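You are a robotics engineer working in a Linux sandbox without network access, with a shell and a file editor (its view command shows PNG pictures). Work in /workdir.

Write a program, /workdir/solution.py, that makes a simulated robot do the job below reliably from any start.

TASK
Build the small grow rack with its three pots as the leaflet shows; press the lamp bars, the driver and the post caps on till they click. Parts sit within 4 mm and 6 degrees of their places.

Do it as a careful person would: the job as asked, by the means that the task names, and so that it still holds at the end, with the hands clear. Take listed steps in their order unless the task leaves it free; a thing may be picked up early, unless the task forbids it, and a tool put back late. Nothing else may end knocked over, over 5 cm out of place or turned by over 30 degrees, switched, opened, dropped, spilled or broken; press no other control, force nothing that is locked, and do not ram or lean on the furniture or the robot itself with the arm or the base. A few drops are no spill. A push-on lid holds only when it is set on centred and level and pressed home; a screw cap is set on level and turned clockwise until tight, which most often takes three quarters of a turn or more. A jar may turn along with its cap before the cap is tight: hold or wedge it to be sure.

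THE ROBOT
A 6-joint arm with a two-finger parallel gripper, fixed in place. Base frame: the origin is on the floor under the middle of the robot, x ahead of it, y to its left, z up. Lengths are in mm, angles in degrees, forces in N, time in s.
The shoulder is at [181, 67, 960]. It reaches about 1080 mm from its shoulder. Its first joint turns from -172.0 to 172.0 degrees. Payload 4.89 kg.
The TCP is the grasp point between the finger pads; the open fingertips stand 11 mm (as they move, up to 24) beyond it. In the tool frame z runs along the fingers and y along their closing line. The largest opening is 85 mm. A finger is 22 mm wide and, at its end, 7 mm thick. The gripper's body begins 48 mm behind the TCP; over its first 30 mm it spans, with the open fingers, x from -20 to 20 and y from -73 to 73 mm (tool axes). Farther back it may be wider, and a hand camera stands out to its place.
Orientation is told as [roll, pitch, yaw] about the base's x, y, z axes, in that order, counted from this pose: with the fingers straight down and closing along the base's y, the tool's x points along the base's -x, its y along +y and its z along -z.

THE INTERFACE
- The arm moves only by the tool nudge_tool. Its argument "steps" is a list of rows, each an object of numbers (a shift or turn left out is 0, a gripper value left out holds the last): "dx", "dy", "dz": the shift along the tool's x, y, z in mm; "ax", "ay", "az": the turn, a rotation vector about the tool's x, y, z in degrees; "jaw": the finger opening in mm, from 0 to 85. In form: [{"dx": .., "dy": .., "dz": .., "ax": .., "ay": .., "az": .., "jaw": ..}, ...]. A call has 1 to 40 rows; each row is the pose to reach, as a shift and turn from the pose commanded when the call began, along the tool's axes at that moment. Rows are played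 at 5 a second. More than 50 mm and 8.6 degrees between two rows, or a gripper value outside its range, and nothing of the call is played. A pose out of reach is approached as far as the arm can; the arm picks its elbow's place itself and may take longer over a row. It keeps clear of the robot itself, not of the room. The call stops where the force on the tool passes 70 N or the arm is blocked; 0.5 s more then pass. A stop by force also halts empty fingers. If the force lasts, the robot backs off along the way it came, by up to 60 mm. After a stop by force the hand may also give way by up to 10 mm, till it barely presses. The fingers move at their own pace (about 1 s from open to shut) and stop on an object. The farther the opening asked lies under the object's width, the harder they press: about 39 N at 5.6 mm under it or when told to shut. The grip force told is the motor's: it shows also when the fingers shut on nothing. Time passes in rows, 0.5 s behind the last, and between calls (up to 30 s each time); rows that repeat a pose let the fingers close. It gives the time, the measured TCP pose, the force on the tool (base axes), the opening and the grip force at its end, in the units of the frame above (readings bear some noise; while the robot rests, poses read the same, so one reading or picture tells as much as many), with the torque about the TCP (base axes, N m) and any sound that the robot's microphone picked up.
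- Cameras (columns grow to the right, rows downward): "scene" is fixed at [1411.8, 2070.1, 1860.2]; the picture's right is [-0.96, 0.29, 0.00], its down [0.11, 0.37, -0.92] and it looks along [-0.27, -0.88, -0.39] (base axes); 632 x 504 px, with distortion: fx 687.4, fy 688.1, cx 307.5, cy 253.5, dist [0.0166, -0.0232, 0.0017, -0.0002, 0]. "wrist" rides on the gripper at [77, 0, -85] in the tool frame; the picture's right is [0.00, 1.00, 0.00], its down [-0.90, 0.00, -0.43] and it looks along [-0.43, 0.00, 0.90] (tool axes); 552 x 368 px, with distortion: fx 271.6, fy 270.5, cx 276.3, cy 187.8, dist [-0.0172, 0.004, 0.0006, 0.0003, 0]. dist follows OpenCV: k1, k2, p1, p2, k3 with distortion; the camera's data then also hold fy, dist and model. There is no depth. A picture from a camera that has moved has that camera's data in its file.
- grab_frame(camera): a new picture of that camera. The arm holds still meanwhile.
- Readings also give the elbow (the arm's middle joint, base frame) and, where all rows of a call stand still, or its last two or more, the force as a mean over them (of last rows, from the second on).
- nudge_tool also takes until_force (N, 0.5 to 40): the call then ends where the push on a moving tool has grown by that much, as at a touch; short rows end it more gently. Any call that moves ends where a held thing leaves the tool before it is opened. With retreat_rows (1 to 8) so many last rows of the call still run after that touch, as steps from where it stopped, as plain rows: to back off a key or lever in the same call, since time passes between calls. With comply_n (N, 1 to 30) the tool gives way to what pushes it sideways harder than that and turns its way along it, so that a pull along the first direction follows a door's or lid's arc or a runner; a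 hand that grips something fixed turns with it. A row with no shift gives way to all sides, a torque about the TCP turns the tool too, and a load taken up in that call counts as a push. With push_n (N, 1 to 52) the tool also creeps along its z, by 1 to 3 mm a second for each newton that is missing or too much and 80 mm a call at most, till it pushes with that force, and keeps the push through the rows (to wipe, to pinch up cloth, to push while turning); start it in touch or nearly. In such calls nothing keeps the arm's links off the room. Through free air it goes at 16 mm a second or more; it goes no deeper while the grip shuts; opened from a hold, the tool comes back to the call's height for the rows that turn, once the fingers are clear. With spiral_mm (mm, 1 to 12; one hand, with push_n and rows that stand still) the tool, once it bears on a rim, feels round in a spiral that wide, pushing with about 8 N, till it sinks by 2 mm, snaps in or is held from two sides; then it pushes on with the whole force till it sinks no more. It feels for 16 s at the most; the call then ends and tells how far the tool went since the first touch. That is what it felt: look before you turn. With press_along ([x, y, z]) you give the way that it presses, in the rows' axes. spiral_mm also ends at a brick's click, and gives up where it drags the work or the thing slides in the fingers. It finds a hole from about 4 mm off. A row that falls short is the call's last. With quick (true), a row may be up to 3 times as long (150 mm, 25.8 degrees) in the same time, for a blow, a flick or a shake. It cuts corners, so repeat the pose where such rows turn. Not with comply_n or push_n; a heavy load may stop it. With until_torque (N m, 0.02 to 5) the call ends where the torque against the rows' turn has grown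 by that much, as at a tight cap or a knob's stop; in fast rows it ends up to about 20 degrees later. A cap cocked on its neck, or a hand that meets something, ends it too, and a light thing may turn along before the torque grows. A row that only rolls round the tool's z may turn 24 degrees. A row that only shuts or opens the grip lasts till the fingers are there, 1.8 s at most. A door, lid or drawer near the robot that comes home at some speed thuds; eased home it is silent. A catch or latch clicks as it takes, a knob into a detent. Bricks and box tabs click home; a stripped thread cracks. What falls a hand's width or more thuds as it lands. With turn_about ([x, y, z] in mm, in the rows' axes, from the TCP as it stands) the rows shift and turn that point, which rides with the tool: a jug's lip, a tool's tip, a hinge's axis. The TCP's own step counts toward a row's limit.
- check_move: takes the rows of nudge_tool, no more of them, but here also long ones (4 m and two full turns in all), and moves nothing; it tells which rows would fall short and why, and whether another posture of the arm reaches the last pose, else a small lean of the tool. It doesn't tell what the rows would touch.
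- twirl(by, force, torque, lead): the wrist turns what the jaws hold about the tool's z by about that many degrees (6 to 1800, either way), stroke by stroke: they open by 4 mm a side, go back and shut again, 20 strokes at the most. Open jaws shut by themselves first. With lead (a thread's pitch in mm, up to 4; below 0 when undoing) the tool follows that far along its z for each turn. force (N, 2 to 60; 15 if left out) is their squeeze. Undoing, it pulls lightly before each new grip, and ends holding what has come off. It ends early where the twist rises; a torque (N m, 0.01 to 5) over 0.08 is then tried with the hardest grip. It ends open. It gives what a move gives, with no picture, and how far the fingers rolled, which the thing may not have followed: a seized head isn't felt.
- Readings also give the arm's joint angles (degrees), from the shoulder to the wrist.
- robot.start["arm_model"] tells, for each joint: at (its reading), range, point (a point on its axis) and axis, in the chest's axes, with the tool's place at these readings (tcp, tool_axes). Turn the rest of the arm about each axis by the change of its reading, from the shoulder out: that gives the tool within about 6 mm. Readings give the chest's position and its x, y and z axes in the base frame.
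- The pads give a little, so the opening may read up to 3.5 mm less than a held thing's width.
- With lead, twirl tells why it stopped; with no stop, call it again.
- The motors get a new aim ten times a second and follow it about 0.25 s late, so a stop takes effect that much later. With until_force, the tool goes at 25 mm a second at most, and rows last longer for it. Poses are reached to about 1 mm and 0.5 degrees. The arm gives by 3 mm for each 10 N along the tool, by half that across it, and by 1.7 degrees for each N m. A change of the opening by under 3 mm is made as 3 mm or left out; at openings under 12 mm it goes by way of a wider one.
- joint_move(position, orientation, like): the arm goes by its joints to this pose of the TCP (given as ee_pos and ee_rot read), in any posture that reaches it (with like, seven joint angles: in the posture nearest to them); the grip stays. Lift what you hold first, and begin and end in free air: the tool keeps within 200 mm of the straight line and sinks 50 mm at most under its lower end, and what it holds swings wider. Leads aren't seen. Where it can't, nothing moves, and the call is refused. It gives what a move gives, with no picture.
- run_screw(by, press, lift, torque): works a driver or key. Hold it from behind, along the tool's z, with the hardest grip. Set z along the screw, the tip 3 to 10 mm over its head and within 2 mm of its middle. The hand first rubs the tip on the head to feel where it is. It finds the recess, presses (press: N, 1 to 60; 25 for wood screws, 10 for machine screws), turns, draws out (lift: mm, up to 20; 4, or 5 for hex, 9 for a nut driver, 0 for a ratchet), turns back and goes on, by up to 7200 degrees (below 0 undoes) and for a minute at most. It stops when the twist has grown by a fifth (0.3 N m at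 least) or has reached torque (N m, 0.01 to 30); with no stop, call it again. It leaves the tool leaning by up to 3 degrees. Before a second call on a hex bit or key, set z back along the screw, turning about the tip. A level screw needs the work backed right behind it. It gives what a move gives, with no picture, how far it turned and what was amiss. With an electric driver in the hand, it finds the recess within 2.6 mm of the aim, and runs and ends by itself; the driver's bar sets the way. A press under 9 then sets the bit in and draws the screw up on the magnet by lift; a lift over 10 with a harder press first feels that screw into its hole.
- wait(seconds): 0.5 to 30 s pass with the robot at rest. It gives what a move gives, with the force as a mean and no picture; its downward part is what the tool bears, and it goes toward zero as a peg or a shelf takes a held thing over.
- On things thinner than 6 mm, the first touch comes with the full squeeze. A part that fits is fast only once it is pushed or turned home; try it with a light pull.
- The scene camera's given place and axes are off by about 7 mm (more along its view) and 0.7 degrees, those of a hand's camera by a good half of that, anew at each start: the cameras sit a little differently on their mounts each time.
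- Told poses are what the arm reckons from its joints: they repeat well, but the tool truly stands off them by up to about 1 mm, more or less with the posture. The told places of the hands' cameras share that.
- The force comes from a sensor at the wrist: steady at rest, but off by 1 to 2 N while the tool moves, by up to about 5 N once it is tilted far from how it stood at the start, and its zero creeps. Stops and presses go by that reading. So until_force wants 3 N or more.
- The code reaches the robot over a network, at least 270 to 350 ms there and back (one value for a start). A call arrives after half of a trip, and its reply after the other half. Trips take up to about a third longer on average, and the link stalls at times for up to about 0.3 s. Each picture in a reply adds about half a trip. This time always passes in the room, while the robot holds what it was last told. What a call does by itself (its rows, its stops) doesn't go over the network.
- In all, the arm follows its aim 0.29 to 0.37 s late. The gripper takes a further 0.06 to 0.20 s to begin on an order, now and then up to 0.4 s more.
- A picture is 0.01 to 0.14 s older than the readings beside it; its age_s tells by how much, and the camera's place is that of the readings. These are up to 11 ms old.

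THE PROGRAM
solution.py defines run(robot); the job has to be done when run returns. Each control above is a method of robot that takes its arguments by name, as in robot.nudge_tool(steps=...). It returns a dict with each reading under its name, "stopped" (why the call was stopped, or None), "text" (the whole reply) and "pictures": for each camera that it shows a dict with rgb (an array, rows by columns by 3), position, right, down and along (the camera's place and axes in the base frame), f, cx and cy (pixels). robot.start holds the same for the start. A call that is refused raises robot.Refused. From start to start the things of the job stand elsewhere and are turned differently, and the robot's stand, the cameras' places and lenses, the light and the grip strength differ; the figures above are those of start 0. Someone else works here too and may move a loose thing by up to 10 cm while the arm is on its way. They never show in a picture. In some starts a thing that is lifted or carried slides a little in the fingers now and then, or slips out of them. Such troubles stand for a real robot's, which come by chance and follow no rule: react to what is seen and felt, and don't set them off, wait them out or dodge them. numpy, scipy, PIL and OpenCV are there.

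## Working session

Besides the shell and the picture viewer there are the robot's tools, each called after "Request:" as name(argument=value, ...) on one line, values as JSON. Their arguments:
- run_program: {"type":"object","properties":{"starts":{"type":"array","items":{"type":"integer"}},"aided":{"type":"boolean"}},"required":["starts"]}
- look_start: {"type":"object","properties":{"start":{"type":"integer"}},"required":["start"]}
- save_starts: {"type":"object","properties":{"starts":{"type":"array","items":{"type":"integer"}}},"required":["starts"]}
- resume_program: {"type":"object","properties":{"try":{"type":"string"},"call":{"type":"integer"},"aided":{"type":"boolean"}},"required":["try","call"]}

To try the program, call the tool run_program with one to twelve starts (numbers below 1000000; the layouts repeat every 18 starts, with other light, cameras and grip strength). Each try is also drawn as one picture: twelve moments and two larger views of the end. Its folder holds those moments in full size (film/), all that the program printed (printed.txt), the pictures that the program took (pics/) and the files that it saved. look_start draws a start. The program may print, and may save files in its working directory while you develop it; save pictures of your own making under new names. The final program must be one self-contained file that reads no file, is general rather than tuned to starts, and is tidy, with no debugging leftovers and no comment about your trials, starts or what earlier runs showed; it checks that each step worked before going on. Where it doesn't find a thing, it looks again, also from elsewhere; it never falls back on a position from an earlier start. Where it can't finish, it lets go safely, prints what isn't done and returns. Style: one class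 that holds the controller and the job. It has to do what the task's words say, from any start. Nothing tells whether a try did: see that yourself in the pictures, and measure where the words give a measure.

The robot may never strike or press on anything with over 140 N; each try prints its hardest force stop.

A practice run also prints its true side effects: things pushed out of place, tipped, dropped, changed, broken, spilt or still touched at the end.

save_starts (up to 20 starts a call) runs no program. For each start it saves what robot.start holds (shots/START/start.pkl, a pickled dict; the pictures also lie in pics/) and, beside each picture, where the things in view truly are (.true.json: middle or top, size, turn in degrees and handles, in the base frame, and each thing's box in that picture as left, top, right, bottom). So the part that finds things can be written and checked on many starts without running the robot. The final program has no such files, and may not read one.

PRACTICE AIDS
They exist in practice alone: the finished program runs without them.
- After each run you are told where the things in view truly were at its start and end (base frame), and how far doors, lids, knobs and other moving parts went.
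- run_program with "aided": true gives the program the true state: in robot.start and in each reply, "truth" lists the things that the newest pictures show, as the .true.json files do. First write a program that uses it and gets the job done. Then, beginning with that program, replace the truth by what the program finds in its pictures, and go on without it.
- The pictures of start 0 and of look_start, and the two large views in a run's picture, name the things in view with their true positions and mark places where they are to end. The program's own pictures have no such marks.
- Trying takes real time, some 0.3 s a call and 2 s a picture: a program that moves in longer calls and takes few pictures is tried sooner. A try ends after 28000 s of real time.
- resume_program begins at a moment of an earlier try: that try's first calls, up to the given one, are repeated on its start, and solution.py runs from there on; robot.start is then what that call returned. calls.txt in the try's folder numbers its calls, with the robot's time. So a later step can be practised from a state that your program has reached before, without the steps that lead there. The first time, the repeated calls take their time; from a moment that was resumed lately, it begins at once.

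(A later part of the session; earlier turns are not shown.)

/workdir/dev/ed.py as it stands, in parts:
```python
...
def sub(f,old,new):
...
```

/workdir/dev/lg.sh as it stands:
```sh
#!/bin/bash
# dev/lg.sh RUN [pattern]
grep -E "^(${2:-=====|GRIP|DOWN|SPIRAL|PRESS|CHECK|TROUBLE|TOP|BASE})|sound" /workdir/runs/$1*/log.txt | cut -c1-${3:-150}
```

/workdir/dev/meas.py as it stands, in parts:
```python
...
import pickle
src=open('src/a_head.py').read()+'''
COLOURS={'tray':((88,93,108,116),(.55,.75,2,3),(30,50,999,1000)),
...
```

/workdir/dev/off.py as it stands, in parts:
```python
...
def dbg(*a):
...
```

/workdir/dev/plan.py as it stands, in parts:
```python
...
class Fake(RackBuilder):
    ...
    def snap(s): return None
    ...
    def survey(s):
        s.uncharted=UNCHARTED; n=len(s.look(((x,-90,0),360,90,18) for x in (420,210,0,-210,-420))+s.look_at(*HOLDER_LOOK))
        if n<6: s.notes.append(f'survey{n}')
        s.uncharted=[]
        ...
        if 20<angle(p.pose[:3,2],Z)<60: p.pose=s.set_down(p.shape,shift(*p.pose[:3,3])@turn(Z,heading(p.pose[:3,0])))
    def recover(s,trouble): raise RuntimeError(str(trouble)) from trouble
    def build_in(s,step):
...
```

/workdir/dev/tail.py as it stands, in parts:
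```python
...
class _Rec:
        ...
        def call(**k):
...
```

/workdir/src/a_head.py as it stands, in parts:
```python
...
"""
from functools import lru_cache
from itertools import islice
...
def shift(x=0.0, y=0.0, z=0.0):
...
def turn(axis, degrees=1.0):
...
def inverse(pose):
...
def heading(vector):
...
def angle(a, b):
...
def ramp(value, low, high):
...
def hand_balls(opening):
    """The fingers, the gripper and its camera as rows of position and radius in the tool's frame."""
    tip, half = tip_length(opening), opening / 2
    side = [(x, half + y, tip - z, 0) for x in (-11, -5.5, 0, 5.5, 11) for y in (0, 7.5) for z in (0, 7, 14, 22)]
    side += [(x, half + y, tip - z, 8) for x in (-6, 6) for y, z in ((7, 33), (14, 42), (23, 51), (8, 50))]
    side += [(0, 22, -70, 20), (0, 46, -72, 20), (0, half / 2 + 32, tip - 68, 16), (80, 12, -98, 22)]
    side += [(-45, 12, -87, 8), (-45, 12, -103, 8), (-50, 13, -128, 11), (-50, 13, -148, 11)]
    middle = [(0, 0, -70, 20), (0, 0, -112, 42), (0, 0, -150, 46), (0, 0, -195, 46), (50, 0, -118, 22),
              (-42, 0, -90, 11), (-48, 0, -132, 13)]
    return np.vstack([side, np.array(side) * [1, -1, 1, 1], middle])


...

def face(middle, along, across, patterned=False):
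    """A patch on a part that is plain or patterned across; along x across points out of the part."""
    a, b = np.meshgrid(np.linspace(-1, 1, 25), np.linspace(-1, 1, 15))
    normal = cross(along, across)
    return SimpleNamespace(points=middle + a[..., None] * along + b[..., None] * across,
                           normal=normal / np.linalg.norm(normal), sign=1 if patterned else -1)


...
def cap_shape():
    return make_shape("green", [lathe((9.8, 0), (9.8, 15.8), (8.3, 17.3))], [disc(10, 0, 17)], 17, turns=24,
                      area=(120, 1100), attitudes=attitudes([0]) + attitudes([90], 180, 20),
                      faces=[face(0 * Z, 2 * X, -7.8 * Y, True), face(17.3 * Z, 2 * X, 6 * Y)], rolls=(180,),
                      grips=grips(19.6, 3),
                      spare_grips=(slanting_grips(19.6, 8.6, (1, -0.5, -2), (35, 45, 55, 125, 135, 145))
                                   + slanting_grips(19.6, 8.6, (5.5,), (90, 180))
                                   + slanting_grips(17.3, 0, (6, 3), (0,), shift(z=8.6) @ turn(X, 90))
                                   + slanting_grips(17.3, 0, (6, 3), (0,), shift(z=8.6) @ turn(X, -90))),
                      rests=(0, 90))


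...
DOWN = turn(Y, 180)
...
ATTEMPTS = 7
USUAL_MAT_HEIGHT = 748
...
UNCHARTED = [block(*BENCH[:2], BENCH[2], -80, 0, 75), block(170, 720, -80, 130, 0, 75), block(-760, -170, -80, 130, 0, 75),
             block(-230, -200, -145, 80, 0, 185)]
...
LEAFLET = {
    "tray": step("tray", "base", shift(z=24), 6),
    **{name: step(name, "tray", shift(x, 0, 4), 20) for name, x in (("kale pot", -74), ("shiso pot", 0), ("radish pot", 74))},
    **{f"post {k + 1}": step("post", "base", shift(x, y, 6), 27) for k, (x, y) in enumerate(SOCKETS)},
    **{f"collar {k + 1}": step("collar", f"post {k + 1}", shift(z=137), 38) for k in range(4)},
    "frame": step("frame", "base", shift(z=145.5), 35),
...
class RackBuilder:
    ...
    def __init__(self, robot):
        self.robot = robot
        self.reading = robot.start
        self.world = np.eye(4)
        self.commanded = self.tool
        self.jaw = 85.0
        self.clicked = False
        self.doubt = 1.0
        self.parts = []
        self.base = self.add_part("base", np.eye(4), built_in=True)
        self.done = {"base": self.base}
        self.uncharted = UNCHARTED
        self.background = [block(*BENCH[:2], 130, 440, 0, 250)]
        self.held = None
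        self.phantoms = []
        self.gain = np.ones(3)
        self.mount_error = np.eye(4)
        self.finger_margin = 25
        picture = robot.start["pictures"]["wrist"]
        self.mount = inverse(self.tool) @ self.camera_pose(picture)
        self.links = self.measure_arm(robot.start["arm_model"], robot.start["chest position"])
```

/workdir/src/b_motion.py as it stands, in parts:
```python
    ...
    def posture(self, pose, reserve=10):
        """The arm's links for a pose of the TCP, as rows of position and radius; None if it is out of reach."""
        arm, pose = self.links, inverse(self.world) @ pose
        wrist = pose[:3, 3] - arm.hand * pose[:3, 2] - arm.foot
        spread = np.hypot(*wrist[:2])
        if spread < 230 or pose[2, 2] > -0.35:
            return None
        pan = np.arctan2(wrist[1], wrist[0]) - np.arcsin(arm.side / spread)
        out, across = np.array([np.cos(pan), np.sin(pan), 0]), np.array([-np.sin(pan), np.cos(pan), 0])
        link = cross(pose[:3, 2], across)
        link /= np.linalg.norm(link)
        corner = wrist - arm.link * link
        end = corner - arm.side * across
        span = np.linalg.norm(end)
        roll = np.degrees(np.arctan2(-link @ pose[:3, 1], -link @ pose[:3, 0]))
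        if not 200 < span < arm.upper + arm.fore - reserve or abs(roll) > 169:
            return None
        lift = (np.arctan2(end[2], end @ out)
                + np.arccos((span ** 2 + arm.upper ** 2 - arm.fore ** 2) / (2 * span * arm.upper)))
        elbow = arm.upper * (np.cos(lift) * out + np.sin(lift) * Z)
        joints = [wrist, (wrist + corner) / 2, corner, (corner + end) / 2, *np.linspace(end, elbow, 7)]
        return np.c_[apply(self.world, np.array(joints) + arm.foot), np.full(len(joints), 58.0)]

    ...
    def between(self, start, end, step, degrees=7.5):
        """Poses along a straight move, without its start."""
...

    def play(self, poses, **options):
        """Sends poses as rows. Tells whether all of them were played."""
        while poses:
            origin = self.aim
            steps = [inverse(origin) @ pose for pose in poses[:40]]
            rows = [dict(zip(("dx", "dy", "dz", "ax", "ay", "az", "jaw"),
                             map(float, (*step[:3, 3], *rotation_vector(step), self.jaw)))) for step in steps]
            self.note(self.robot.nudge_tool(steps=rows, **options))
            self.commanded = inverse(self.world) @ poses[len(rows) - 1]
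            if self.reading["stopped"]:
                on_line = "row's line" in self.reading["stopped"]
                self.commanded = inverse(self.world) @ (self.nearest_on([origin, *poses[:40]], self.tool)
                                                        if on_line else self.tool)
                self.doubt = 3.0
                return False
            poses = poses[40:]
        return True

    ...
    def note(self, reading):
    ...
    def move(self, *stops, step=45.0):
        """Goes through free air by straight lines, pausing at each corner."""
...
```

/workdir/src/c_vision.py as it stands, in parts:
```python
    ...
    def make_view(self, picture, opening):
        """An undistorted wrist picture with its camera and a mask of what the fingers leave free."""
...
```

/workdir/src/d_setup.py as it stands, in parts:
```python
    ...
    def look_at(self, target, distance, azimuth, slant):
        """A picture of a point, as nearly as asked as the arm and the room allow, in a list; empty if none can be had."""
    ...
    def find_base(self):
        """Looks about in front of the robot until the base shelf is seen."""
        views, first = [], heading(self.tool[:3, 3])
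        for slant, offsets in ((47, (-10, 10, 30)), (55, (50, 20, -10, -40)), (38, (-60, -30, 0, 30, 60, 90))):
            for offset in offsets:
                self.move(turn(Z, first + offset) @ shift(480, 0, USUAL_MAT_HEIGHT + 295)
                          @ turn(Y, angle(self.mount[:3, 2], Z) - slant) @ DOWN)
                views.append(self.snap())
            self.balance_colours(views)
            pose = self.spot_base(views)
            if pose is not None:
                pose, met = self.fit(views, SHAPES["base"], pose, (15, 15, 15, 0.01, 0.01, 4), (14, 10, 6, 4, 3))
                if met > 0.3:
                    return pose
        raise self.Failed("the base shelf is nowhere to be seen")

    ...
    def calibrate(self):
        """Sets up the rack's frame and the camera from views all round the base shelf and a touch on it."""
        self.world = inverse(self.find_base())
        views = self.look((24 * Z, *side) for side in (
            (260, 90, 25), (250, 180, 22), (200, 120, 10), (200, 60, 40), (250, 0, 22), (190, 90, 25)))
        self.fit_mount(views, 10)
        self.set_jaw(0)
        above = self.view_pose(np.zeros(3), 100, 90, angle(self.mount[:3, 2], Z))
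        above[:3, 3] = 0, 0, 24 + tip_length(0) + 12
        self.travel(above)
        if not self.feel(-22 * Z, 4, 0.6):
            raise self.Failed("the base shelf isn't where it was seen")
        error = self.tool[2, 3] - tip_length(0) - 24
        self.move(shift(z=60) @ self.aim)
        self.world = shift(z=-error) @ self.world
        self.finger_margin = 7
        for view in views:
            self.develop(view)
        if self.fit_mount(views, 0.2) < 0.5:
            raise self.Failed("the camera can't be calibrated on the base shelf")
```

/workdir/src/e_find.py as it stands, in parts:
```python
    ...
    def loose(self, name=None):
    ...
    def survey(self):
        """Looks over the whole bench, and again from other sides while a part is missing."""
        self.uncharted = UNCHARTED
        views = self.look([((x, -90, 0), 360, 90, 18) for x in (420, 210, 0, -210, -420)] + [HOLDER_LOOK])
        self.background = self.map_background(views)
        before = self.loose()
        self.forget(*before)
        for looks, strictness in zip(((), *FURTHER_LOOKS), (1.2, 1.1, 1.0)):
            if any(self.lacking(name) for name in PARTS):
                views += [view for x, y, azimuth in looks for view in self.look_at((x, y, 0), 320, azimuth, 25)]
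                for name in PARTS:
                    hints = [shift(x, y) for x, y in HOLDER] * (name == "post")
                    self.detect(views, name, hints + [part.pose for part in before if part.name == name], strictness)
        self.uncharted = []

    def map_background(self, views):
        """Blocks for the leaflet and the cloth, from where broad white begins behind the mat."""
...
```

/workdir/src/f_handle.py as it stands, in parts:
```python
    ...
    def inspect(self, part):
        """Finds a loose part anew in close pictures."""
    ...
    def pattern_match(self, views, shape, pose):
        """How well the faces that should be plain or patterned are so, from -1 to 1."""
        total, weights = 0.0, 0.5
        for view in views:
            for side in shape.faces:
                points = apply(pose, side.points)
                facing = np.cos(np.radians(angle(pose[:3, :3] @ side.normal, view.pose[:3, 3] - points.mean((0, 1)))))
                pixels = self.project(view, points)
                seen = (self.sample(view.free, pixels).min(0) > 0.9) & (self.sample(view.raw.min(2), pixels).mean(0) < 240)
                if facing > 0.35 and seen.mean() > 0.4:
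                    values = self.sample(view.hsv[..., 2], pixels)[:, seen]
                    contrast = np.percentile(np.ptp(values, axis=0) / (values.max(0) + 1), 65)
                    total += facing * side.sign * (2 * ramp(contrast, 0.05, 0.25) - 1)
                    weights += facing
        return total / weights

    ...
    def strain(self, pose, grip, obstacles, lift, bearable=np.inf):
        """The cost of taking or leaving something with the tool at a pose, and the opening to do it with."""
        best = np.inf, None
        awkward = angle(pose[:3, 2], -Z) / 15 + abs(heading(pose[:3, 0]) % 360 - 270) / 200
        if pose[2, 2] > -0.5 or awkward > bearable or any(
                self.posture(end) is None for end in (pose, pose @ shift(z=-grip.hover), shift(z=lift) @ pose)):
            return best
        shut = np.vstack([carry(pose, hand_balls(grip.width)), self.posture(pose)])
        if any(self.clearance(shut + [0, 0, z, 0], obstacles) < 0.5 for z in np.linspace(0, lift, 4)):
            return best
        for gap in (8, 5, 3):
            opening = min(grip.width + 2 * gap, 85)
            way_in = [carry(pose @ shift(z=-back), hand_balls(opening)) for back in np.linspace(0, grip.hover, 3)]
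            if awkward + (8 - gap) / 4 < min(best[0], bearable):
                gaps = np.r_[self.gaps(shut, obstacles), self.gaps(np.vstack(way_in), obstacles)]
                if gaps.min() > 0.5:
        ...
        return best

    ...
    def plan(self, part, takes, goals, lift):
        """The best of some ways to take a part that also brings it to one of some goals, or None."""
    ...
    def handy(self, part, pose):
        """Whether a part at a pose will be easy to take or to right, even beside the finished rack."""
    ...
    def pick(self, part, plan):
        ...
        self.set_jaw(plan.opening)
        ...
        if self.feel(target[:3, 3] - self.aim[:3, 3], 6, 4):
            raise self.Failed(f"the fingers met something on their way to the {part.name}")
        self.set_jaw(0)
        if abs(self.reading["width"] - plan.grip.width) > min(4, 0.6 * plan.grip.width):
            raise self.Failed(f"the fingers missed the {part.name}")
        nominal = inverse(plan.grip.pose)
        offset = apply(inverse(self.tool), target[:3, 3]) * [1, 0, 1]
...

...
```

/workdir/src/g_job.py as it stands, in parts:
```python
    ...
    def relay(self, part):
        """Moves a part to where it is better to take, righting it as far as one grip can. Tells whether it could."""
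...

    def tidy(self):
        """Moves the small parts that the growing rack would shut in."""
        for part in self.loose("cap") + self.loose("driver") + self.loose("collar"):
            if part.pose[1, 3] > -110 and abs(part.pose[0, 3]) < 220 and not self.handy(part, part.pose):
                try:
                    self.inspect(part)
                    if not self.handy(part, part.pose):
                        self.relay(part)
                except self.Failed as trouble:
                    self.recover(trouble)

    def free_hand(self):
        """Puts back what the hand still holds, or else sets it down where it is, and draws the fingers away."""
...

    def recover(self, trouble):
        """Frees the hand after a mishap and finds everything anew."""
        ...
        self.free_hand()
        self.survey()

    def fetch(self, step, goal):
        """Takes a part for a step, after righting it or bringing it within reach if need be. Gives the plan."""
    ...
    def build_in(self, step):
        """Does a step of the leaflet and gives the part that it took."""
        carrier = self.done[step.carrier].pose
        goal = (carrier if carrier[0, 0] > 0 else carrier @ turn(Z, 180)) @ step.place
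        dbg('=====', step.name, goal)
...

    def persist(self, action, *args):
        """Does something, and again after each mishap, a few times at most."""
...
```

Request:
run_program(starts=[2])

```text
start 2: the program ran to its end; ended at 61 s after 162 calls; force stops 0; side effects: none; picture: runs/026_start2/film.png
truly, at the start (base frame, mm): drip tray middle [276.0, -690.0, 756.0], turned -31.0 degrees; kale pot middle [443.0, -634.0, 780.0], turned 136.0 degrees; shiso pot middle [327.0, -499.0, 780.0], turned 55.0 degrees; radish pot middle [382.0, -544.0, 780.0], turned -132.0 degrees; chrome post middle [675.0, -131.0, 835.0], turned -135.0 degrees; tapered collar middle [274.0, -543.0, 758.0], turned 137.0 degrees; chrome post middle [721.0, -177.0, 835.0], turned -135.0 degrees; tapered collar middle [396.0, -380.0, 758.0], turned 136.0 degrees; chrome post middle [767.0, -223.0, 835.0], turned -135.0 degrees; tapered collar middle [219.0, -499.0, 758.0], turned -63.0 degrees; chrome post middle [813.0, -269.0, 835.0], turned -135.0 degrees; tapered collar middle [468.0, -522.0, 758.0], turned -135.0 degrees; lamp frame middle [890.0, -44.0, 760.0], turned 172.0 degrees; lamp bar middle [523.0, -283.0, 763.0], turned -135.0 degrees; lamp bar middle [458.0, -170.0, 750.0], turned 50.0 degrees; clip-on driver middle [516.0, -573.0, 762.0], turned -45.0 degrees
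truly, at the end (base frame, mm): drip tray middle [276.0, -690.0, 756.0], turned -31.0 degrees; kale pot middle [443.0, -634.0, 780.0], turned 136.0 degrees; shiso pot middle [327.0, -499.0, 780.0], turned 55.0 degrees; radish pot middle [382.0, -544.0, 780.0], turned -132.0 degrees; chrome post middle [675.0, -131.0, 835.0], turned -135.0 degrees; tapered collar middle [274.0, -543.0, 758.0], turned 137.0 degrees; chrome post middle [721.0, -177.0, 835.0], turned -135.0 degrees; tapered collar middle [396.0, -380.0, 758.0], turned 136.0 degrees; chrome post middle [767.0, -223.0, 835.0], turned -135.0 degrees; tapered collar middle [219.0, -499.0, 758.0], turned -63.0 degrees; chrome post middle [813.0, -269.0, 835.0], turned -135.0 degrees; tapered collar middle [468.0, -522.0, 758.0], turned -135.0 degrees; lamp frame middle [890.0, -44.0, 760.0], turned 172.0 degrees; lamp bar middle [523.0, -283.0, 763.0], turned -135.0 degrees; lamp bar middle [458.0, -170.0, 750.0], turned 50.0 degrees; clip-on driver middle [516.0, -573.0, 762.0], turned -45.0 degrees
```

```bash
cd /workdir; cut -c1-200 runs/026_start2/log.txt | grep -v WORLD
```

```text
1020 250 BBBBBBBBB
1020 300 .......BB
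1020 350 ......BBB
every row is in reach
1020 420 .......BB
1020 520 ......BBB
1020 650 .......BB
1150 250 .........
1150 300 .......BB
1150 350 ......BBB
1150 420 ......BBB
1150 520 .......BB
1150 650 .......BB
1350 250 ........B
1350 300 .......BB
1350 350 ......BBB
1350 420 ......BBB
1350 520 .......BB
1350 650 ......BBB
cpu 0.2
```

```bash
cd /workdir; export OMP_NUM_THREADS=1 OPENBLAS_NUM_THREADS=1; cat src/c_vision.py | sed -n 1,202p
```

```text
    # ---------------------------------------------------------------- pictures

    @staticmethod
    def camera_pose(picture):
        pose = shift(*picture["position"])
        pose[:3, :3] = Rotation.from_matrix(np.c_[picture["right"], picture["down"], picture["along"]]).as_matrix()
        return pose

    def snap(self):
        return self.make_view(self.robot.grab_frame(camera="wrist")["pictures"]["wrist"], self.reading["width"])

    def make_view(self, picture, opening):
        """An undistorted wrist picture with its camera and a mask of what the fingers leave free."""
        lens = np.array([[picture["f"], 0, picture["cx"]], [0, picture.get("fy", picture["f"]), picture["cy"]],
                         [0, 0, 1]])
        size = picture["rgb"].shape[1::-1]
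        maps = cv2.initUndistortRectifyMap(lens, np.array(picture.get("dist", [0] * 5), float), None, lens, size,
                                           cv2.CV_32FC1)
        rgb = cv2.remap(picture["rgb"].astype(np.float32), *maps, cv2.INTER_CUBIC, borderMode=cv2.BORDER_REPLICATE)
        view = SimpleNamespace(raw=cv2.GaussianBlur(rgb, (0, 0), 0.6), lens=lens, size=size,
                               told=self.camera_pose(picture), opening=opening)
        self.develop(view)
        return view

    def develop(self, view):
        """Applies the present white balance and camera calibration to a view."""
        view.pose = self.world @ view.told @ self.mount_error
        view.tool = self.world @ view.told @ inverse(self.mount)
        view.rgb = np.clip(view.raw * self.gain, 0, 255 * self.gain.min()).astype(np.float32)
        view.hsv = cv2.cvtColor(view.rgb, cv2.COLOR_RGB2HSV)
        view.hsv[..., 0] = (view.hsv[..., 0] + 20) % 360 - 20
        view.colours = {}
        fingers = self.paint(view, view.tool, finger_solids(view.opening))
        view.free = 1 - cv2.dilate(fingers, np.ones((self.finger_margin,) * 2, np.uint8)).astype(np.float32)

    @staticmethod
    def project(view, points, camera=None):
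        local = apply(inverse(view.pose if camera is None else camera), points)
        return (local[..., :2] / np.maximum(local[..., 2:], 5.0)) * view.lens[[0, 1], [0, 1]] + view.lens[:2, 2]

    @staticmethod
    def drop(view, pixels, z):
        """Where the rays of these pixels meet the level plane at height z."""
        flat = (np.asarray(pixels, float) - view.lens[:2, 2]) / view.lens[[0, 1], [0, 1]]
        rays = np.concatenate([flat, np.ones_like(flat[..., :1])], -1) @ view.pose[:3, :3].T
        return view.pose[:3, 3] + rays * (z - view.pose[2, 3]) / np.minimum(rays[..., 2:], -1e-3)

    @staticmethod
    def sample(image, pixels):
        pixels = np.asarray(pixels, np.float32)
        return cv2.remap(image, pixels[..., 0], pixels[..., 1], cv2.INTER_LINEAR)

    def paint(self, view, pose, solids):
        """The silhouette of convex solids."""
        mask = np.zeros(view.size[::-1], np.uint8)
        for solid in solids:
            pixels = np.clip(self.project(view, apply(pose, solid)), -4000, 4000)
            cv2.fillConvexPoly(mask, cv2.convexHull(np.round(pixels * 8).astype(np.int32)), 1, shift=3)
        return mask

    def colour(self, view, name):
        """How well each pixel fits a colour, from 0 to 1. Chrome is whatever stands out from the ground round it."""
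        if name in view.colours:
            return view.colours[name]
        fit = np.ones(view.size[::-1], np.float32)
        if name == "chrome":
            mat, value = self.colour(view, "mat"), view.hsv[..., 2].clip(0, 255)
            mat_round, value_round = (cv2.medianBlur(image.astype(np.uint8), 45) for image in (255 * mat, value))
            contrast = ramp(abs(np.log((value + 12) / (value_round + 12.0))), 0.2, 0.4)
            contrast = cv2.morphologyEx(contrast.astype(np.float32), cv2.MORPH_CLOSE, np.ones((5, 5), np.uint8))
            fit *= (1 - mat) * np.maximum(mat_round / 255, contrast)
        for channel, limits in zip(cv2.split(view.hsv), COLOURS.get(name, ())):
            if limits:
                fit *= ramp(channel, *limits[:2]) * ramp(channel, *limits[:1:-1])
        return view.colours.setdefault(name, fit)

    # ---------------------------------------------------------------- fitting shapes to pictures

    @staticmethod
    def stands(shape, pose):
        """Whether this is an upright post, which mirrors its surroundings and so has no colour of its own."""
        return shape is SHAPES["post"] and pose[2, 2] > 0.9

    def outline(self, view, pose, shape):
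        """Points on a shape's edges in its own frame, their normals in the picture, and their signs.

        The sign 2 marks the silhouette of the shape's colour; its normals point outwards. Of a lying post only a
        band along its top is seen, as its flanks mirror the ground.
        """
        solids = shape.solids
        if shape.colour == "chrome" and not self.stands(shape, pose):
            solids = [solids[0] * [0.72, 0.72, 1] + 2.2 * pose[2, :3], *solids[1:]]
        pixels = [self.project(view, apply(pose, solid)).astype(np.float32) for solid in solids]
        hulls = [cv2.convexHull(p, returnPoints=False)[:, 0] for p in pixels]
        rows = []
        for i, (solid, p, a) in enumerate(zip(solids, pixels, hulls)):
            b = np.roll(a, -1)
            sides = p[b] - p[a]
            lengths = np.linalg.norm(sides, axis=1) + 1e-6
            ends = np.cumsum(lengths)
            count = int(np.clip(ends[-1] / 4, 6, 120))
            along = (np.arange(count) + 0.5) * ends[-1] / count
            k = np.searchsorted(ends, along)
            rest = ((ends[k] - along) / lengths[k])[:, None]
            points = solid[a[k]] * rest + solid[b[k]] * (1 - rest)
            normals = sides[k, ::-1] * [1, -1] / lengths[k, None]
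            outside = self.project(view, apply(pose, points)) + normals
            keep = np.ones(count, bool)
            for j, other in enumerate(pixels):
                if j != i and (other.min(0) < p.max(0) + 2).all() and (other.max(0) > p.min(0) - 2).all():
                    keep &= [cv2.pointPolygonTest(other[hulls[j]], tuple(q), False) < 0 for q in outside]
            rows.append(np.c_[points, normals, np.full(count, 0 if self.stands(shape, pose) else 2)][keep])
        edges = shape.edges + [rim for normal, rim in shape.lids if pose[2, :3] @ normal > 0.6]
        if edges:
            edges = np.vstack(edges)
            points = edges[:, :3]
            step = self.project(view, apply(pose, points + edges[:, 3:6])) - self.project(view, apply(pose, points))
            normals = step[:, ::-1] * [-1, 1] / (np.linalg.norm(step, axis=1, keepdims=True) + 1e-6)
            rows.append(np.c_[points, normals, edges[:, 6]])
        rows = np.vstack(rows)
        return rows[:, :3], rows[:, 3:5], rows[:, 5]

    def match_edges(self, view, pose, shape, reach, screens, lenient):
        """Seeks each visible edge point along its normal: points, normals, pixels found and weights."""
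        points, normals, signs = self.outline(view, pose, shape)
        pixels = self.project(view, apply(pose, points))
        seen = self.sample(view.free, pixels[:, None] + normals[:, None] * [[-2], [2]]).min(1) > 0.9
        if shape.veil:
            seen &= ~self.hidden(points, apply(inverse(pose), view.pose[:3, 3]), shape.veil)
        if screens:
            seen &= ~self.hidden(apply(pose, points), view.pose[:3, 3], screens)
        points, normals, signs, pixels = points[seen], normals[seen], signs[seen, None], pixels[seen]
        if not seen.any():
            return points, normals, pixels, np.zeros(0)
        steps = np.arange(-reach - 2, reach + 2.1, 0.5)
        lines = pixels[:, None] + normals[:, None] * steps[:, None]
        rgb = self.sample(view.rgb, lines)
        change = rgb[:, 3:-5] - rgb[:, 5:-3]
        slope = np.linalg.norm(change, axis=2)
        fit = self.sample(self.colour(view, shape.colour), lines)
        kind = np.where(signs == 2, np.clip(fit[:, :-8] - fit[:, 8:], 0.45 * lenient, 1), signs * change.sum(2) >= 0)
        peak = np.pad((slope[:, 1:-1] >= slope[:, :-2]) & (slope[:, 1:-1] >= slope[:, 2:]), ((0, 0), (1, 1)))
        strength = kind * peak * ramp(slope, 3, 30) ** 0.5 * (self.sample(view.free, lines)[:, 4:-4] > 0.9)
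        best = np.argmax(strength * slope ** 0.3 / (1 + (steps[4:-4] / reach) ** 2), 1).clip(1, slope.shape[1] - 2)
        rows = np.arange(len(best))
        before, at, after = (slope[rows, best + k] for k in (-1, 0, 1))
        offset = steps[4 + best] + np.clip(0.25 * (after - before) / (2 * at - before - after + 1e-6), -0.5, 0.5)
        return points, normals, pixels + normals * offset[:, None], strength[rows, best]

    def adjust(self, views, shape, model, spread, reaches, screens=None, lenient=False):
        """Fits the numbers of a model to the edges in the views; gives them and the share of edges met.

        model(numbers, view) gives the shape's pose and the camera's; spread is each number's prior deviation.
        screens are obstacles that may hide edges. If lenient, edges of the wrong colour count too.
        """
        spread = np.array(spread, float)
        numbers = np.zeros(len(spread))

        def misses(values, found):
            out = []
            for view, (points, normals, pixels, _) in zip(views, found):
                pose, camera = model(values * spread, view)
                points = apply(pose, points)
                closeness = np.minimum(1.0, np.linalg.norm(points - camera[:3, 3], axis=1) / 180)
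                out.append(closeness * np.sum((self.project(view, points, camera) - pixels) * normals, 1))
            return np.concatenate(out)

        for reach in reaches:
            found = []
            for view in views:
                pose, camera = model(numbers * spread, view)
                found.append(self.match_edges(view, view.pose @ inverse(camera) @ pose, shape, reach, screens, lenient))
            strength = np.concatenate([[]] + [f[3] for f in found])
            if strength.sum() < 3:
                return numbers * spread, 0.0
            miss = misses(numbers, found)
            slopes = np.array([misses(numbers + step, found) - miss for step in np.eye(len(spread)) * 0.01]).T * 100
            change = np.zeros(len(spread))
            for scale in np.geomspace(reach, max(0.5, reach / 5), 6):
                weight = strength / (1 + ((miss + slopes @ change) / scale) ** 2) / max(1.0, scale)
                change = -np.linalg.solve(slopes.T @ (slopes * weight[:, None]) + np.eye(len(spread)),
                                          slopes.T @ (weight * miss) + numbers)
            numbers += change
        met = ramp(strength, 0.1, 0.5) * ramp(abs(miss + slopes @ change), 2.0, 0.7)
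        return numbers * spread, met.mean()

    def fit(self, views, shape, pose, spread, reaches=(6, 4, 3, 3), axes=None, lenient=False):
        """Refines a pose; spread is for the shifts along and the turns about the axes (the world's by default)."""
        pivot = np.eye(4) if axes is None else axes.copy()
        pivot[:3, 3] = apply(pose, shape.middle)
        rest = inverse(pivot) @ pose

        def moved(numbers):
            return pivot @ shift(*numbers[:3]) @ turn(numbers[3:]) @ rest

        itself = [part for part in self.parts if part.shape is shape
                  and np.linalg.norm(apply(part.pose, shape.middle) - pivot[:3, 3]) < 15]
        screens = None if axes is not None or shape is SHAPES["base"] and len(self.parts) == 1 else self.obstacles(itself, [])
        numbers, met = self.adjust(views, shape, lambda n, view: (moved(n), view.pose), spread, reaches, screens,
                                   lenient)
        return moved(numbers), met
```

```bash
cd /workdir; export OMP_NUM_THREADS=1 OPENBLAS_NUM_THREADS=1; python3 - <<'E'
exec(open('dev/ed.py').read())
sub('a_head.py','from functools import lru_cache','from contextlib import suppress\nfrom functools import lru_cache')
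sub('a_head.py',"""for y in (0, 7.5) for z in (0, 7, 14, 22)]
""","""for y in (0, 7.5) for z in (0, 7, 14, 22)]
    side += [(x, half + 3.7, tip - z, 0) for x in (-11, 11) for z in (2, 4.5, 9.5, 12, 16.5, 19)]
""")
sub('a_head.py',"def face(middle, along, across, patterned=False):\n    \"\"\"A patch on a part that is plain or patterned across; along x across points out of the part.\"\"\"",
 "def face(middle, along, across, patterned=False, contrast=0.15):\n    \"\"\"A patch that is plain or shows more than some contrast across; along x across points out of the part.\"\"\"")
sub('a_head.py',"sign=1 if patterned else -1)","sign=1 if patterned else -1, contrast=contrast)")
sub('a_head.py',"faces=[face(0 * Z, 2 * X, -7.8 * Y, True), face(17.3 * Z, 2 * X, 6 * Y)]","faces=[face(0 * Z, 2 * X, -7.8 * Y, True, 0.45), face(17.3 * Z, 2 * X, 6 * Y, False, 0.45)]")
sub('f_handle.py',"(2 * ramp(contrast, 0.05, 0.25) - 1)","np.clip(1.5 * (contrast / side.contrast - 1), -1, 1)")
sub('a_head.py',"        self.phantoms = []\n","        self.phantoms = []\n        self.snags = []\n")
sub('b_motion.py',"""        out, across =""","""        if abs(pan) > np.radians(106):
            return None
        out, across =""")
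sub('b_motion.py',"spread < 230","spread < 270")
sub('b_motion.py',"self.note(self.robot.nudge_tool(steps=rows, **options))","self.note(self.call(self.robot.nudge_tool, steps=rows, **options))")
sub('b_motion.py',"""    def play(self, poses""","""    def call(self, control, **arguments):
        try:
            return control(**arguments)
        except self.robot.Refused as refusal:
            raise self.Failed(f"a call was refused ({refusal})") from refusal

    def play(self, poses""")
sub('c_vision.py',"""        return self.make_view(self.robot.grab_frame(camera="wrist")["pictures"]["wrist"], self.reading["width"])""",
"""        reply = self.call(self.robot.grab_frame, camera="wrist")
        return self.make_view(reply["pictures"]["wrist"], self.reading["width"])""")
sub('d_setup.py',"""            for offset in offsets:
                self.move(turn(Z, first + offset) @ shift(480, 0, USUAL_MAT_HEIGHT + 295)
                          @ turn(Y, angle(self.mount[:3, 2], Z) - slant) @ DOWN)
                views.append(self.snap())
""","""            ahead = shift(480, 0, USUAL_MAT_HEIGHT + 295) @ turn(Y, angle(self.mount[:3, 2], Z) - slant) @ DOWN
            for offset in offsets:
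                if self.posture(turn(Z, first + offset) @ ahead) is not None:
                    self.move(turn(Z, first + offset) @ ahead)
                views.append(self.snap())
""")
sub('d_setup.py',"""        self.world = inverse(self.find_base())
""","""        self.world, self.mount_error = np.eye(4), np.eye(4)
        self.world = inverse(self.find_base())
""")
sub('f_handle.py',"""abs(heading(pose[:3, 0]) % 360 - 270) / 200
""","""abs(heading(pose[:3, 0]) % 360 - 270) / 200
        awkward += 4 * sum(np.linalg.norm((pose - snag)[:3] * [20, 20, 20, 1]) < 4 for snag in self.snags)
""")
sub('f_handle.py',"""6, 4):
            raise self.Failed(f"the fingers met""","""6, 4):
            self.snags.append(target)
            raise self.Failed(f"the fingers met""")
sub('f_handle.py',"""plan.grip.width):
            raise""","""plan.grip.width):
            self.snags.append(target)
            raise""")
between('g_job.py','    def tidy(self)','    def free_hand','''    def tidy(self):
        """Moves the small parts that the growing rack would shut in."""
        self.survey()
        for part in self.loose("cap") + self.loose("driver") + self.loose("collar"):
            if part.pose[1, 3] > -110 and abs(part.pose[0, 3]) < 220 and not self.handy(part, part.pose):
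                self.inspect(part)
                if not self.handy(part, part.pose):
                    self.relay(part)

''')
between('g_job.py','    def recover(self','    def fetch','')
sub('g_job.py','''        carrier = self.done[step.carrier].pose
''','''        self.survey()
        carrier = self.done[step.carrier].pose
''')
between('g_job.py','    def persist(self',None,'''    def persist(self, action, *arguments):
        """Does something; after a mishap it frees the hand and tries again, with everything to be found anew."""
        for attempt in range(1, ATTEMPTS + 1):
            try:
                return action(*arguments)
            except self.Failed as trouble:
                dbg('TROUBLE', trouble)
                with suppress(self.Failed):
                    self.free_hand()
                self.uncharted = UNCHARTED
                if attempt == ATTEMPTS:
                    raise
                print(f"Trying again: {trouble}.")
        return None

    def build(self):
        try:
            self.persist(self.calibrate)
            for label, step in LEAFLET.items():
                if label in ("tray", "post 1", "frame"):
                    with suppress(self.Failed):
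                        self.persist(self.tidy)
                self.done[label] = self.persist(self.build_in, step)
            print("The rack is built.")
        except self.Failed as trouble:
            print(f"Stopped: {trouble}. Not done: {', '.join(label for label in LEAFLET if label not in self.done)}.")
        with suppress(self.Failed):
            self.look_at(100 * Z, 330, 90, 40)
''')
sub('e_find.py','''        """Looks over the whole bench, and again from other sides while a part is missing."""
        self.uncharted = UNCHARTED
''','''        """Looks over the bench unless it is charted, and again from other sides while a part is missing."""
        if not self.uncharted:
            return
''')
sub('e_find.py','''        self.uncharted = []
''','''        self.uncharted = []
        dbg('parts', *[x for part in self.parts for x in (part.name, part.pose)])
''')
sub('../dev/plan.py',"""        s.uncharted=UNCHARTED; n=len""","""        if not s.uncharted: return
        n=len""")
sub('../dev/plan.py',"def recover(s,trouble): raise RuntimeError(str(trouble)) from trouble","""def persist(s,f,*a):
        try: return f(*a)
        except s.Failed as t: raise RuntimeError(str(t)) from t""")
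E
dev/build.sh; sed -n '/def free_hand/,/def fetch/p' src/g_job.py | tail -8; cat dev/job_mess.py
```

```text
                    self.feel(-max(self.aim[2, 3], 1) * Z, 4, 3)
        self.held = None
        self.set_jaw(part.plan.opening if part else max(self.jaw, self.reading["width"] + 6))
        away = self.aim @ shift(z=-40)
        if self.clearance(carry(self.aim, hand_balls(85)), self.obstacles()) < 25 and self.posture(away) is not None:
            self.move(away, step=15)

    def fetch(self, step, goal):
def tip(b, part, tilt=24, over=42):
    sh = part.shape
    b.inspect(part)
    takes = [t for t in b.takes(sh, part.pose, sh.grips[:7], b.obstacles([part]))]
    takes.sort(key=lambda t: -round(angle(t.grip.pose[:3, 2], -Z)))
    obstacles = b.obstacles([part], FINISHED_RACK)
    rng = np.random.default_rng(len(_LOG))
    for _ in range(3000):
        take = takes[rng.integers(min(2, len(takes)))]
        T = take.grip.pose; t = angle(T[:3, 2], -Z)
        P = shift(rng.uniform(-400, 420), rng.uniform(-200, 80)) @ turn(Z, rng.uniform(0, 360))
        sign = rng.choice([-1, 1]); axis = T[:3, 1]
        goal = b.set_down(sh, P @ turn(axis, sign * (t + over)) @ shift(*-sh.middle))
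        flat = b.set_down(sh, P @ turn(axis, sign * 88) @ shift(*-sh.middle))
        if angle((goal @ T)[:3, 2], -Z) < over + 2 and b.has_room(sh, flat, obstacles):
            goal = shift(z=10) @ goal
            cost, release = b.strain(goal @ T, take.grip, b.obstacles([part]), 30)
            if cost < np.inf:
                b.pick(part, SimpleNamespace(**vars(take), total=0, end=goal, release=release))
                b.travel(shift(z=20) @ goal @ T); b.move(goal @ T, step=8); b.let_go(release); part.pose = flat
                dbg('TIPPED', part.name, flat); return
def job(b, rec):
    b.calibrate(); b.survey()
    for name in MESS:
        try: tip(b, [p for p in b.loose(name) if p.pose[2, 2] > 0.9][0])
        except b.Failed as e: b.recover(e)
    if COLLECT:
        dbg('COLLECT')
        b.uncharted = UNCHARTED
        b.look(((x, -90, 0), 360, 90, 18) for x in (-420, -210, 0, 210, 420))
        for p in b.loose():
            if p.pose[2, 2] < 0.9:
                dbg('CLOSE', p.name, p.pose); m = apply(p.pose, p.shape.middle); b.look([(m, 230, 35, 25), (m, 230, 145, 25), (m, 230, 110, 0)])
        return
    b.calibrate = lambda: None
    b.build()
```

Request:
run_program(starts=[2,14,15,10])

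```text
start 2: the program ran to its end; ended at 1734 s after 716 calls; force stops 0; side effects: none; picture: runs/027_start2/film.png
truly, at the start (base frame, mm): drip tray middle [276.0, -690.0, 756.0], turned -31.0 degrees; kale pot middle [443.0, -634.0, 780.0], turned 136.0 degrees; shiso pot middle [327.0, -499.0, 780.0], turned 55.0 degrees; radish pot middle [382.0, -544.0, 780.0], turned -132.0 degrees; chrome post middle [675.0, -131.0, 835.0], turned -135.0 degrees; tapered collar middle [274.0, -543.0, 758.0], turned 137.0 degrees; chrome post middle [721.0, -177.0, 835.0], turned -135.0 degrees; tapered collar middle [396.0, -380.0, 758.0], turned 136.0 degrees; chrome post middle [767.0, -223.0, 835.0], turned -135.0 degrees; tapered collar middle [219.0, -499.0, 758.0], turned -63.0 degrees; chrome post middle [813.0, -269.0, 835.0], turned -135.0 degrees; tapered collar middle [468.0, -522.0, 758.0], turned -135.0 degrees; lamp frame middle [890.0, -44.0, 760.0], turned 172.0 degrees; lamp bar middle [523.0, -283.0, 763.0], turned -135.0 degrees; lamp bar middle [458.0, -170.0, 750.0], turned 50.0 degrees; clip-on driver middle [516.0, -573.0, 762.0], turned -45.0 degrees
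truly, at the end (base frame, mm): drip tray middle [616.0, -374.0, 782.0], turned 45.0 degrees; kale pot middle [667.0, -322.0, 808.0], turned 135.0 degrees; shiso pot middle [616.0, -374.0, 808.0], turned 135.0 degrees; radish pot middle [564.0, -426.0, 808.0], turned -45.0 degrees; chrome post middle [667.0, -235.0, 841.0], turned -135.0 degrees; chrome post middle [476.0, -426.0, 841.0], turned -135.0 degrees; tapered collar middle [476.0, -426.0, 901.0], turned 124.0 degrees; chrome post middle [755.0, -323.0, 841.0], turned -135.0 degrees; tapered collar middle [667.0, -235.0, 901.0], turned -62.0 degrees; chrome post middle [564.0, -514.0, 841.0], turned -135.0 degrees; lamp frame middle [616.0, -374.0, 906.0], turned 45.0 degrees; lamp bar middle [641.0, -400.0, 920.0], turned -135.0 degrees; lamp bar middle [590.0, -349.0, 920.0], turned 45.0 degrees; clip-on driver middle [616.0, -374.0, 926.0], turned -135.0 degrees; post cap middle [476.0, -426.0, 926.0], turned -96.0 degrees; post cap middle [755.0, -323.0, 926.0], turned 69.0 degrees
Trying again: the kale pot doesn't sit in its place.
Trying again: the fingers met something on their way to the cap.
Trying again: the fingers met something on their way to the cap.
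Trying again: the fingers met something on their way to the cap.
Trying again: the fingers met something on their way to the cap.
Trying again: the fingers met something on their way to the cap.
Trying again: the fingers met something on their way to the cap.
Stopped: the fingers met something on their way to the cap. Not done: cap 4.

start 14: the program ran to its end; ended at 1835 s after 778 calls; force stops 0; side effects: none; picture: runs/027_start14/film.png
truly, at the start (base frame, mm): drip tray middle [372.0, -638.0, 757.0], turned -114.0 degrees; kale pot middle [516.0, -537.0, 780.0], turned -138.0 degrees; shiso pot middle [378.0, -436.0, 780.0], turned 112.0 degrees; radish pot middle [472.0, -474.0, 780.0], turned -26.0 degrees; chrome post middle [746.0, -60.0, 835.0], turned -135.0 degrees; tapered collar middle [299.0, -384.0, 758.0], turned -15.0 degrees; chrome post middle [792.0, -106.0, 835.0], turned -135.0 degrees; tapered collar middle [454.0, -366.0, 758.0], turned -135.0 degrees; chrome post middle [838.0, -152.0, 835.0], turned -135.0 degrees; tapered collar middle [495.0, -396.0, 758.0], turned 58.0 degrees; chrome post middle [884.0, -198.0, 835.0], turned -135.0 degrees; tapered collar middle [539.0, -451.0, 758.0], turned -135.0 degrees; lamp frame middle [928.0, 62.0, 760.0], turned 51.0 degrees; lamp bar middle [594.0, -212.0, 763.0], turned -135.0 degrees; lamp bar middle [572.0, -182.0, 763.0], turned -135.0 degrees; clip-on driver middle [587.0, -502.0, 762.0], turned -45.0 degrees
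truly, at the end (base frame, mm): drip tray middle [686.0, -302.0, 782.0], turned 45.0 degrees; kale pot middle [738.0, -250.0, 808.0], turned -135.0 degrees; shiso pot middle [686.0, -301.0, 808.0], turned 45.0 degrees; radish pot middle [634.0, -354.0, 808.0], turned -135.0 degrees; chrome post middle [738.0, -165.0, 841.0], turned -135.0 degrees; tapered collar middle [738.0, -164.0, 901.0], turned -14.0 degrees; chrome post middle [547.0, -356.0, 841.0], turned -135.0 degrees; chrome post middle [825.0, -253.0, 841.0], turned -135.0 degrees; tapered collar middle [547.0, -355.0, 901.0], turned 29.0 degrees; chrome post middle [634.0, -443.0, 841.0], turned -135.0 degrees; lamp frame middle [686.0, -304.0, 906.0], turned 45.0 degrees; lamp bar middle [711.0, -329.0, 920.0], turned -135.0 degrees; lamp bar middle [660.0, -278.0, 920.0], turned 45.0 degrees; clip-on driver middle [686.0, -304.0, 926.0], turned -135.0 degrees; post cap middle [634.0, -443.0, 926.0], turned 115.0 degrees; post cap middle [707.0, -106.0, 756.0], turned -135.0 degrees
Trying again: the cap won't go into its place.
Trying again: the cap can't be taken.
Trying again: the cap can't be taken.
Trying again: the cap can't be taken.
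Trying again: the cap can't be taken.
Trying again: the cap can't be taken.
Trying again: the cap can't be taken.
Stopped: the cap can't be taken. Not done: cap 2, cap 3, cap 4.

start 15: the program ran to its end; ended at 1151 s after 491 calls; force stops 0; side effects: none; picture: runs/027_start15/film.png
truly, at the start (base frame, mm): drip tray middle [331.0, -659.0, 757.0], turned -98.0 degrees; kale pot middle [481.0, -573.0, 780.0], turned -138.0 degrees; shiso pot middle [313.0, -383.0, 780.0], turned 61.0 degrees; radish pot middle [417.0, -509.0, 780.0], turned -132.0 degrees; chrome post middle [711.0, -95.0, 835.0], turned -135.0 degrees; tapered collar middle [363.0, -299.0, 756.0], turned -34.0 degrees; chrome post middle [757.0, -141.0, 835.0], turned -135.0 degrees; tapered collar middle [414.0, -359.0, 758.0], turned 79.0 degrees; chrome post middle [803.0, -187.0, 835.0], turned -135.0 degrees; tapered collar middle [370.0, -433.0, 758.0], turned -9.0 degrees; chrome post middle [849.0, -233.0, 835.0], turned -135.0 degrees; tapered collar middle [327.0, -468.0, 758.0], turned 178.0 degrees; lamp frame middle [882.0, -22.0, 760.0], turned 162.0 degrees; lamp bar middle [546.0, -252.0, 763.0], turned 51.0 degrees; lamp bar middle [520.0, -209.0, 763.0], turned -135.0 degrees; clip-on driver middle [483.0, -459.0, 762.0], turned -76.0 degrees
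truly, at the end (base frame, mm): drip tray middle [650.0, -340.0, 782.0], turned 45.0 degrees; kale pot middle [701.0, -287.0, 808.0], turned -135.0 degrees; shiso pot middle [650.0, -341.0, 808.0], turned 135.0 degrees; radish pot middle [599.0, -392.0, 808.0], turned -45.0 degrees; chrome post middle [702.0, -200.0, 841.0], turned -135.0 degrees; tapered collar middle [363.0, -299.0, 756.0], turned -34.0 degrees; chrome post middle [511.0, -391.0, 841.0], turned -135.0 degrees; tapered collar middle [599.0, -479.0, 901.0], turned 80.0 degrees; chrome post middle [790.0, -288.0, 841.0], turned -135.0 degrees; tapered collar middle [511.0, -391.0, 901.0], turned -8.0 degrees; chrome post middle [599.0, -479.0, 841.0], turned -135.0 degrees; tapered collar middle [790.0, -288.0, 901.0], turned 178.0 degrees; lamp frame middle [882.0, -22.0, 760.0], turned 162.0 degrees; lamp bar middle [546.0, -252.0, 763.0], turned 51.0 degrees; lamp bar middle [520.0, -209.0, 763.0], turned -135.0 degrees; clip-on driver middle [483.0, -459.0, 762.0], turned -76.0 degrees
Trying again: the collar isn't where it was seen.
Trying again: the collar isn't where it was seen.
Trying again: the collar isn't where it was seen.
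Trying again: no collar is to be seen.
Trying again: no collar is to be seen.
Trying again: no collar is to be seen.
Stopped: no collar is to be seen. Not done: collar 4, frame, bar 1, bar 2, driver, cap 1, cap 2, cap 3, cap 4.

start 10: the program ran to its end; ended at 1358 s after 550 calls; force stops 0; side effects: none; picture: runs/027_start10/film.png
truly, at the start (base frame, mm): drip tray middle [447.0, -611.0, 758.0], turned 0.0 degrees; kale pot middle [587.0, -537.0, 780.0], turned -138.0 degrees; shiso pot middle [460.0, -410.0, 780.0], turned -135.0 degrees; radish pot middle [524.0, -452.0, 780.0], turned -150.0 degrees; chrome post middle [817.0, -60.0, 835.0], turned -135.0 degrees; tapered collar middle [457.0, -304.0, 758.0], turned -144.0 degrees; chrome post middle [863.0, -106.0, 835.0], turned -135.0 degrees; tapered collar middle [525.0, -366.0, 758.0], turned -135.0 degrees; chrome post middle [909.0, -152.0, 835.0], turned -135.0 degrees; tapered collar middle [361.0, -429.0, 758.0], turned 158.0 degrees; chrome post middle [955.0, -198.0, 835.0], turned -135.0 degrees; tapered collar middle [587.0, -412.0, 758.0], turned -47.0 degrees; lamp frame middle [1029.0, -1.0, 760.0], turned -153.0 degrees; lamp bar middle [665.0, -212.0, 763.0], turned -135.0 degrees; lamp bar middle [725.0, -71.0, 760.0], turned 52.0 degrees; clip-on driver middle [665.0, -515.0, 762.0], turned -41.0 degrees
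truly, at the end (base frame, mm): drip tray middle [758.0, -304.0, 782.0], turned 45.0 degrees; kale pot middle [809.0, -252.0, 808.0], turned -135.0 degrees; shiso pot middle [757.0, -303.0, 808.0], turned 135.0 degrees; radish pot middle [706.0, -356.0, 808.0], turned 135.0 degrees; chrome post middle [809.0, -164.0, 841.0], turned -135.0 degrees; chrome post middle [617.0, -356.0, 841.0], turned -135.0 degrees; tapered collar middle [617.0, -356.0, 901.0], turned -138.0 degrees; chrome post middle [896.0, -252.0, 841.0], turned -135.0 degrees; tapered collar middle [808.0, -164.0, 901.0], turned 158.0 degrees; chrome post middle [705.0, -443.0, 841.0], turned -135.0 degrees; lamp frame middle [756.0, -304.0, 906.0], turned 45.0 degrees; lamp bar middle [782.0, -329.0, 920.0], turned 45.0 degrees; lamp bar middle [731.0, -278.0, 920.0], turned 45.0 degrees; clip-on driver middle [756.0, -304.0, 926.0], turned -135.0 degrees; post cap middle [896.0, -252.0, 926.0], turned 87.0 degrees; post cap middle [617.0, -356.0, 926.0], turned -134.0 degrees
The rack is built.
```

```bash
cd /workdir; echo S2; grep -B4 -m1 "TROUBLE the kale" runs/027_start2/log.txt | cut -c1-200;  dev/lg.sh 027_start2 "DOWN kale|GRIP kale" 120; grep -B4 "TROUBLE the fingers" runs/027_start2/log.txt | grep -E "HOVER|until" | head -6| cut -c1-150; dev/lg.sh 027_start2 "PLAN" 170 | tail -3; echo S14; dev/lg.sh 027_start14 "INSPECT cap|PLAN|PUT|TROUBLE|DOWN cap|GRIP cap|STAGE|ORIENT" 160 | tail -n +88 | head -50
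```

```text
S2
  #99 t231.4 n17  [-60.9 -9.8 142.9|-0.0 -4.5 145.2] w 85.2 g 0.2 F [-0.1 -0.  -0.8]
  #100 pic
BASE [-0.3 0.0 -0.0|-0.0 0.0 -0.0] 0.95
CHECK kale pot [-74.9 -0.2 27.7|0.0 -0.0 89.9] [-72.6 -0.1 27.1|0.0 -0.0 88.6] 0.38 [-82.2 1.6 31.4|13.0 -2.7 89.4] 0.65
TROUBLE the kale pot doesn't sit in its place
GRIP kale pot [ 0.54  0.41 -0.34] [-0.03  1.31  0.1 ] [ 0.8   0.47  0.05  0.01 -0.05]
GRIP kale pot [0.08 0.15 0.05] [ 0.01 -0.03  0.01] [0.16 0.07 0.05 0.04 0.1 ]
DOWN kale pot [0.1 0.3 0.0|0.3 -0.5 -0.2]
GRIP kale pot [ 0.45  0.14 -0.45] [ 0.06  1.15 -0.04] [0.84 0.4  0.14 0.06 0.05]
GRIP kale pot [ 0.41  0.06 -0.41] [ 0.06  1.09 -0.04] [0.83 0.4  0.13 0.09 0.03]
DOWN kale pot [1.0 0.1 0.2|0.1 -0.2 -0.2]
HOVER cap [-94.5 -165.2 -0.1|0.0 -0.0 86.1] [-95.1 -164.8 -0.0|0.0 0.0 86.1] 0.98
  #561 t1392.2 n6 {'until_force': 6} [-94.1 -164.9 30.0|-0.3 -0.0 86.1] w 35.5 g 0.0 F [-0.2 -1.3  0.8] stopped in row 6: FORCE; 
HOVER cap [-94.7 -165.1 -0.0|0.0 -0.0 97.9] [-95.0 -165.0 -0.0|0.0 -0.0 97.9] 0.97
  #586 t1447.2 n6 {'until_force': 6} [-94.6 -165.0 30.0|-0.2 0.3 97.9] w 36.0 g 0.0 F [-0.5 -1.1  1.2] stopped in row 6: FORCE; 
HOVER cap [-94.6 -165.2 -0.1|0.0 -0.0 73.9] [-95.2 -164.9 -0.1|0.0 -0.0 73.9] 0.99
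  #611 t1502.7 n7 {'until_force': 6} [-94.7 -165.0 30.2|-0.0 -0.1 73.9] w 35.5 g 0.0 F [ 0.2 -1.2  1. ] stopped in row 7: FORCE; 
PLAN 1.92 [-0.0 0.0 27.0|180.0 0.0 180.0] [-94.6 -165.1 -0.0|0.0 -0.0 55.1] [-135.5 -62.2 169.6|0.0 0.0 89.8] 35.6 35.6
PLAN 1.97 [-0.0 0.0 27.0|180.0 0.0 180.0] [-94.6 -165.0 -0.1|0.0 0.0 65.7] [-135.5 -62.2 169.6|0.0 0.0 89.8] 35.6 35.6
PLAN 2.07 [-0.0 0.0 27.0|180.0 0.0 180.0] [-94.6 -165.2 -0.1|0.0 -0.0 133.9] [-135.5 -62.2 169.6|0.0 0.0 89.8] 35.6 35.6
S14
INSPECT cap [223.0 -224.3 2.1|90.1 0.3 -0.8]
TROUBLE the cap can't be taken
```

```bash
cd /workdir; export OMP_NUM_THREADS=1; grep -B14 -m1 "TROUBLE the fingers" runs/027_start2/log.txt | grep -o "#[0-9]* pic" | tr '\n' ' '; python3 dev/crop.py 027_start2 "553:-80,-165,5,70;555:-80,-165,5,70;557:-80,-165,5,70" 330 3;  dev/lg.sh 027_start14 "INSPECT cap|PLAN|PUT|TROUBLE|DOWN cap|GRIP cap|STAGE" 160 | sed -n '/INSPECT cap \[222/,$p' | head -24
```

```text
#553 pic #555 pic #557 pic #560 pic 
```

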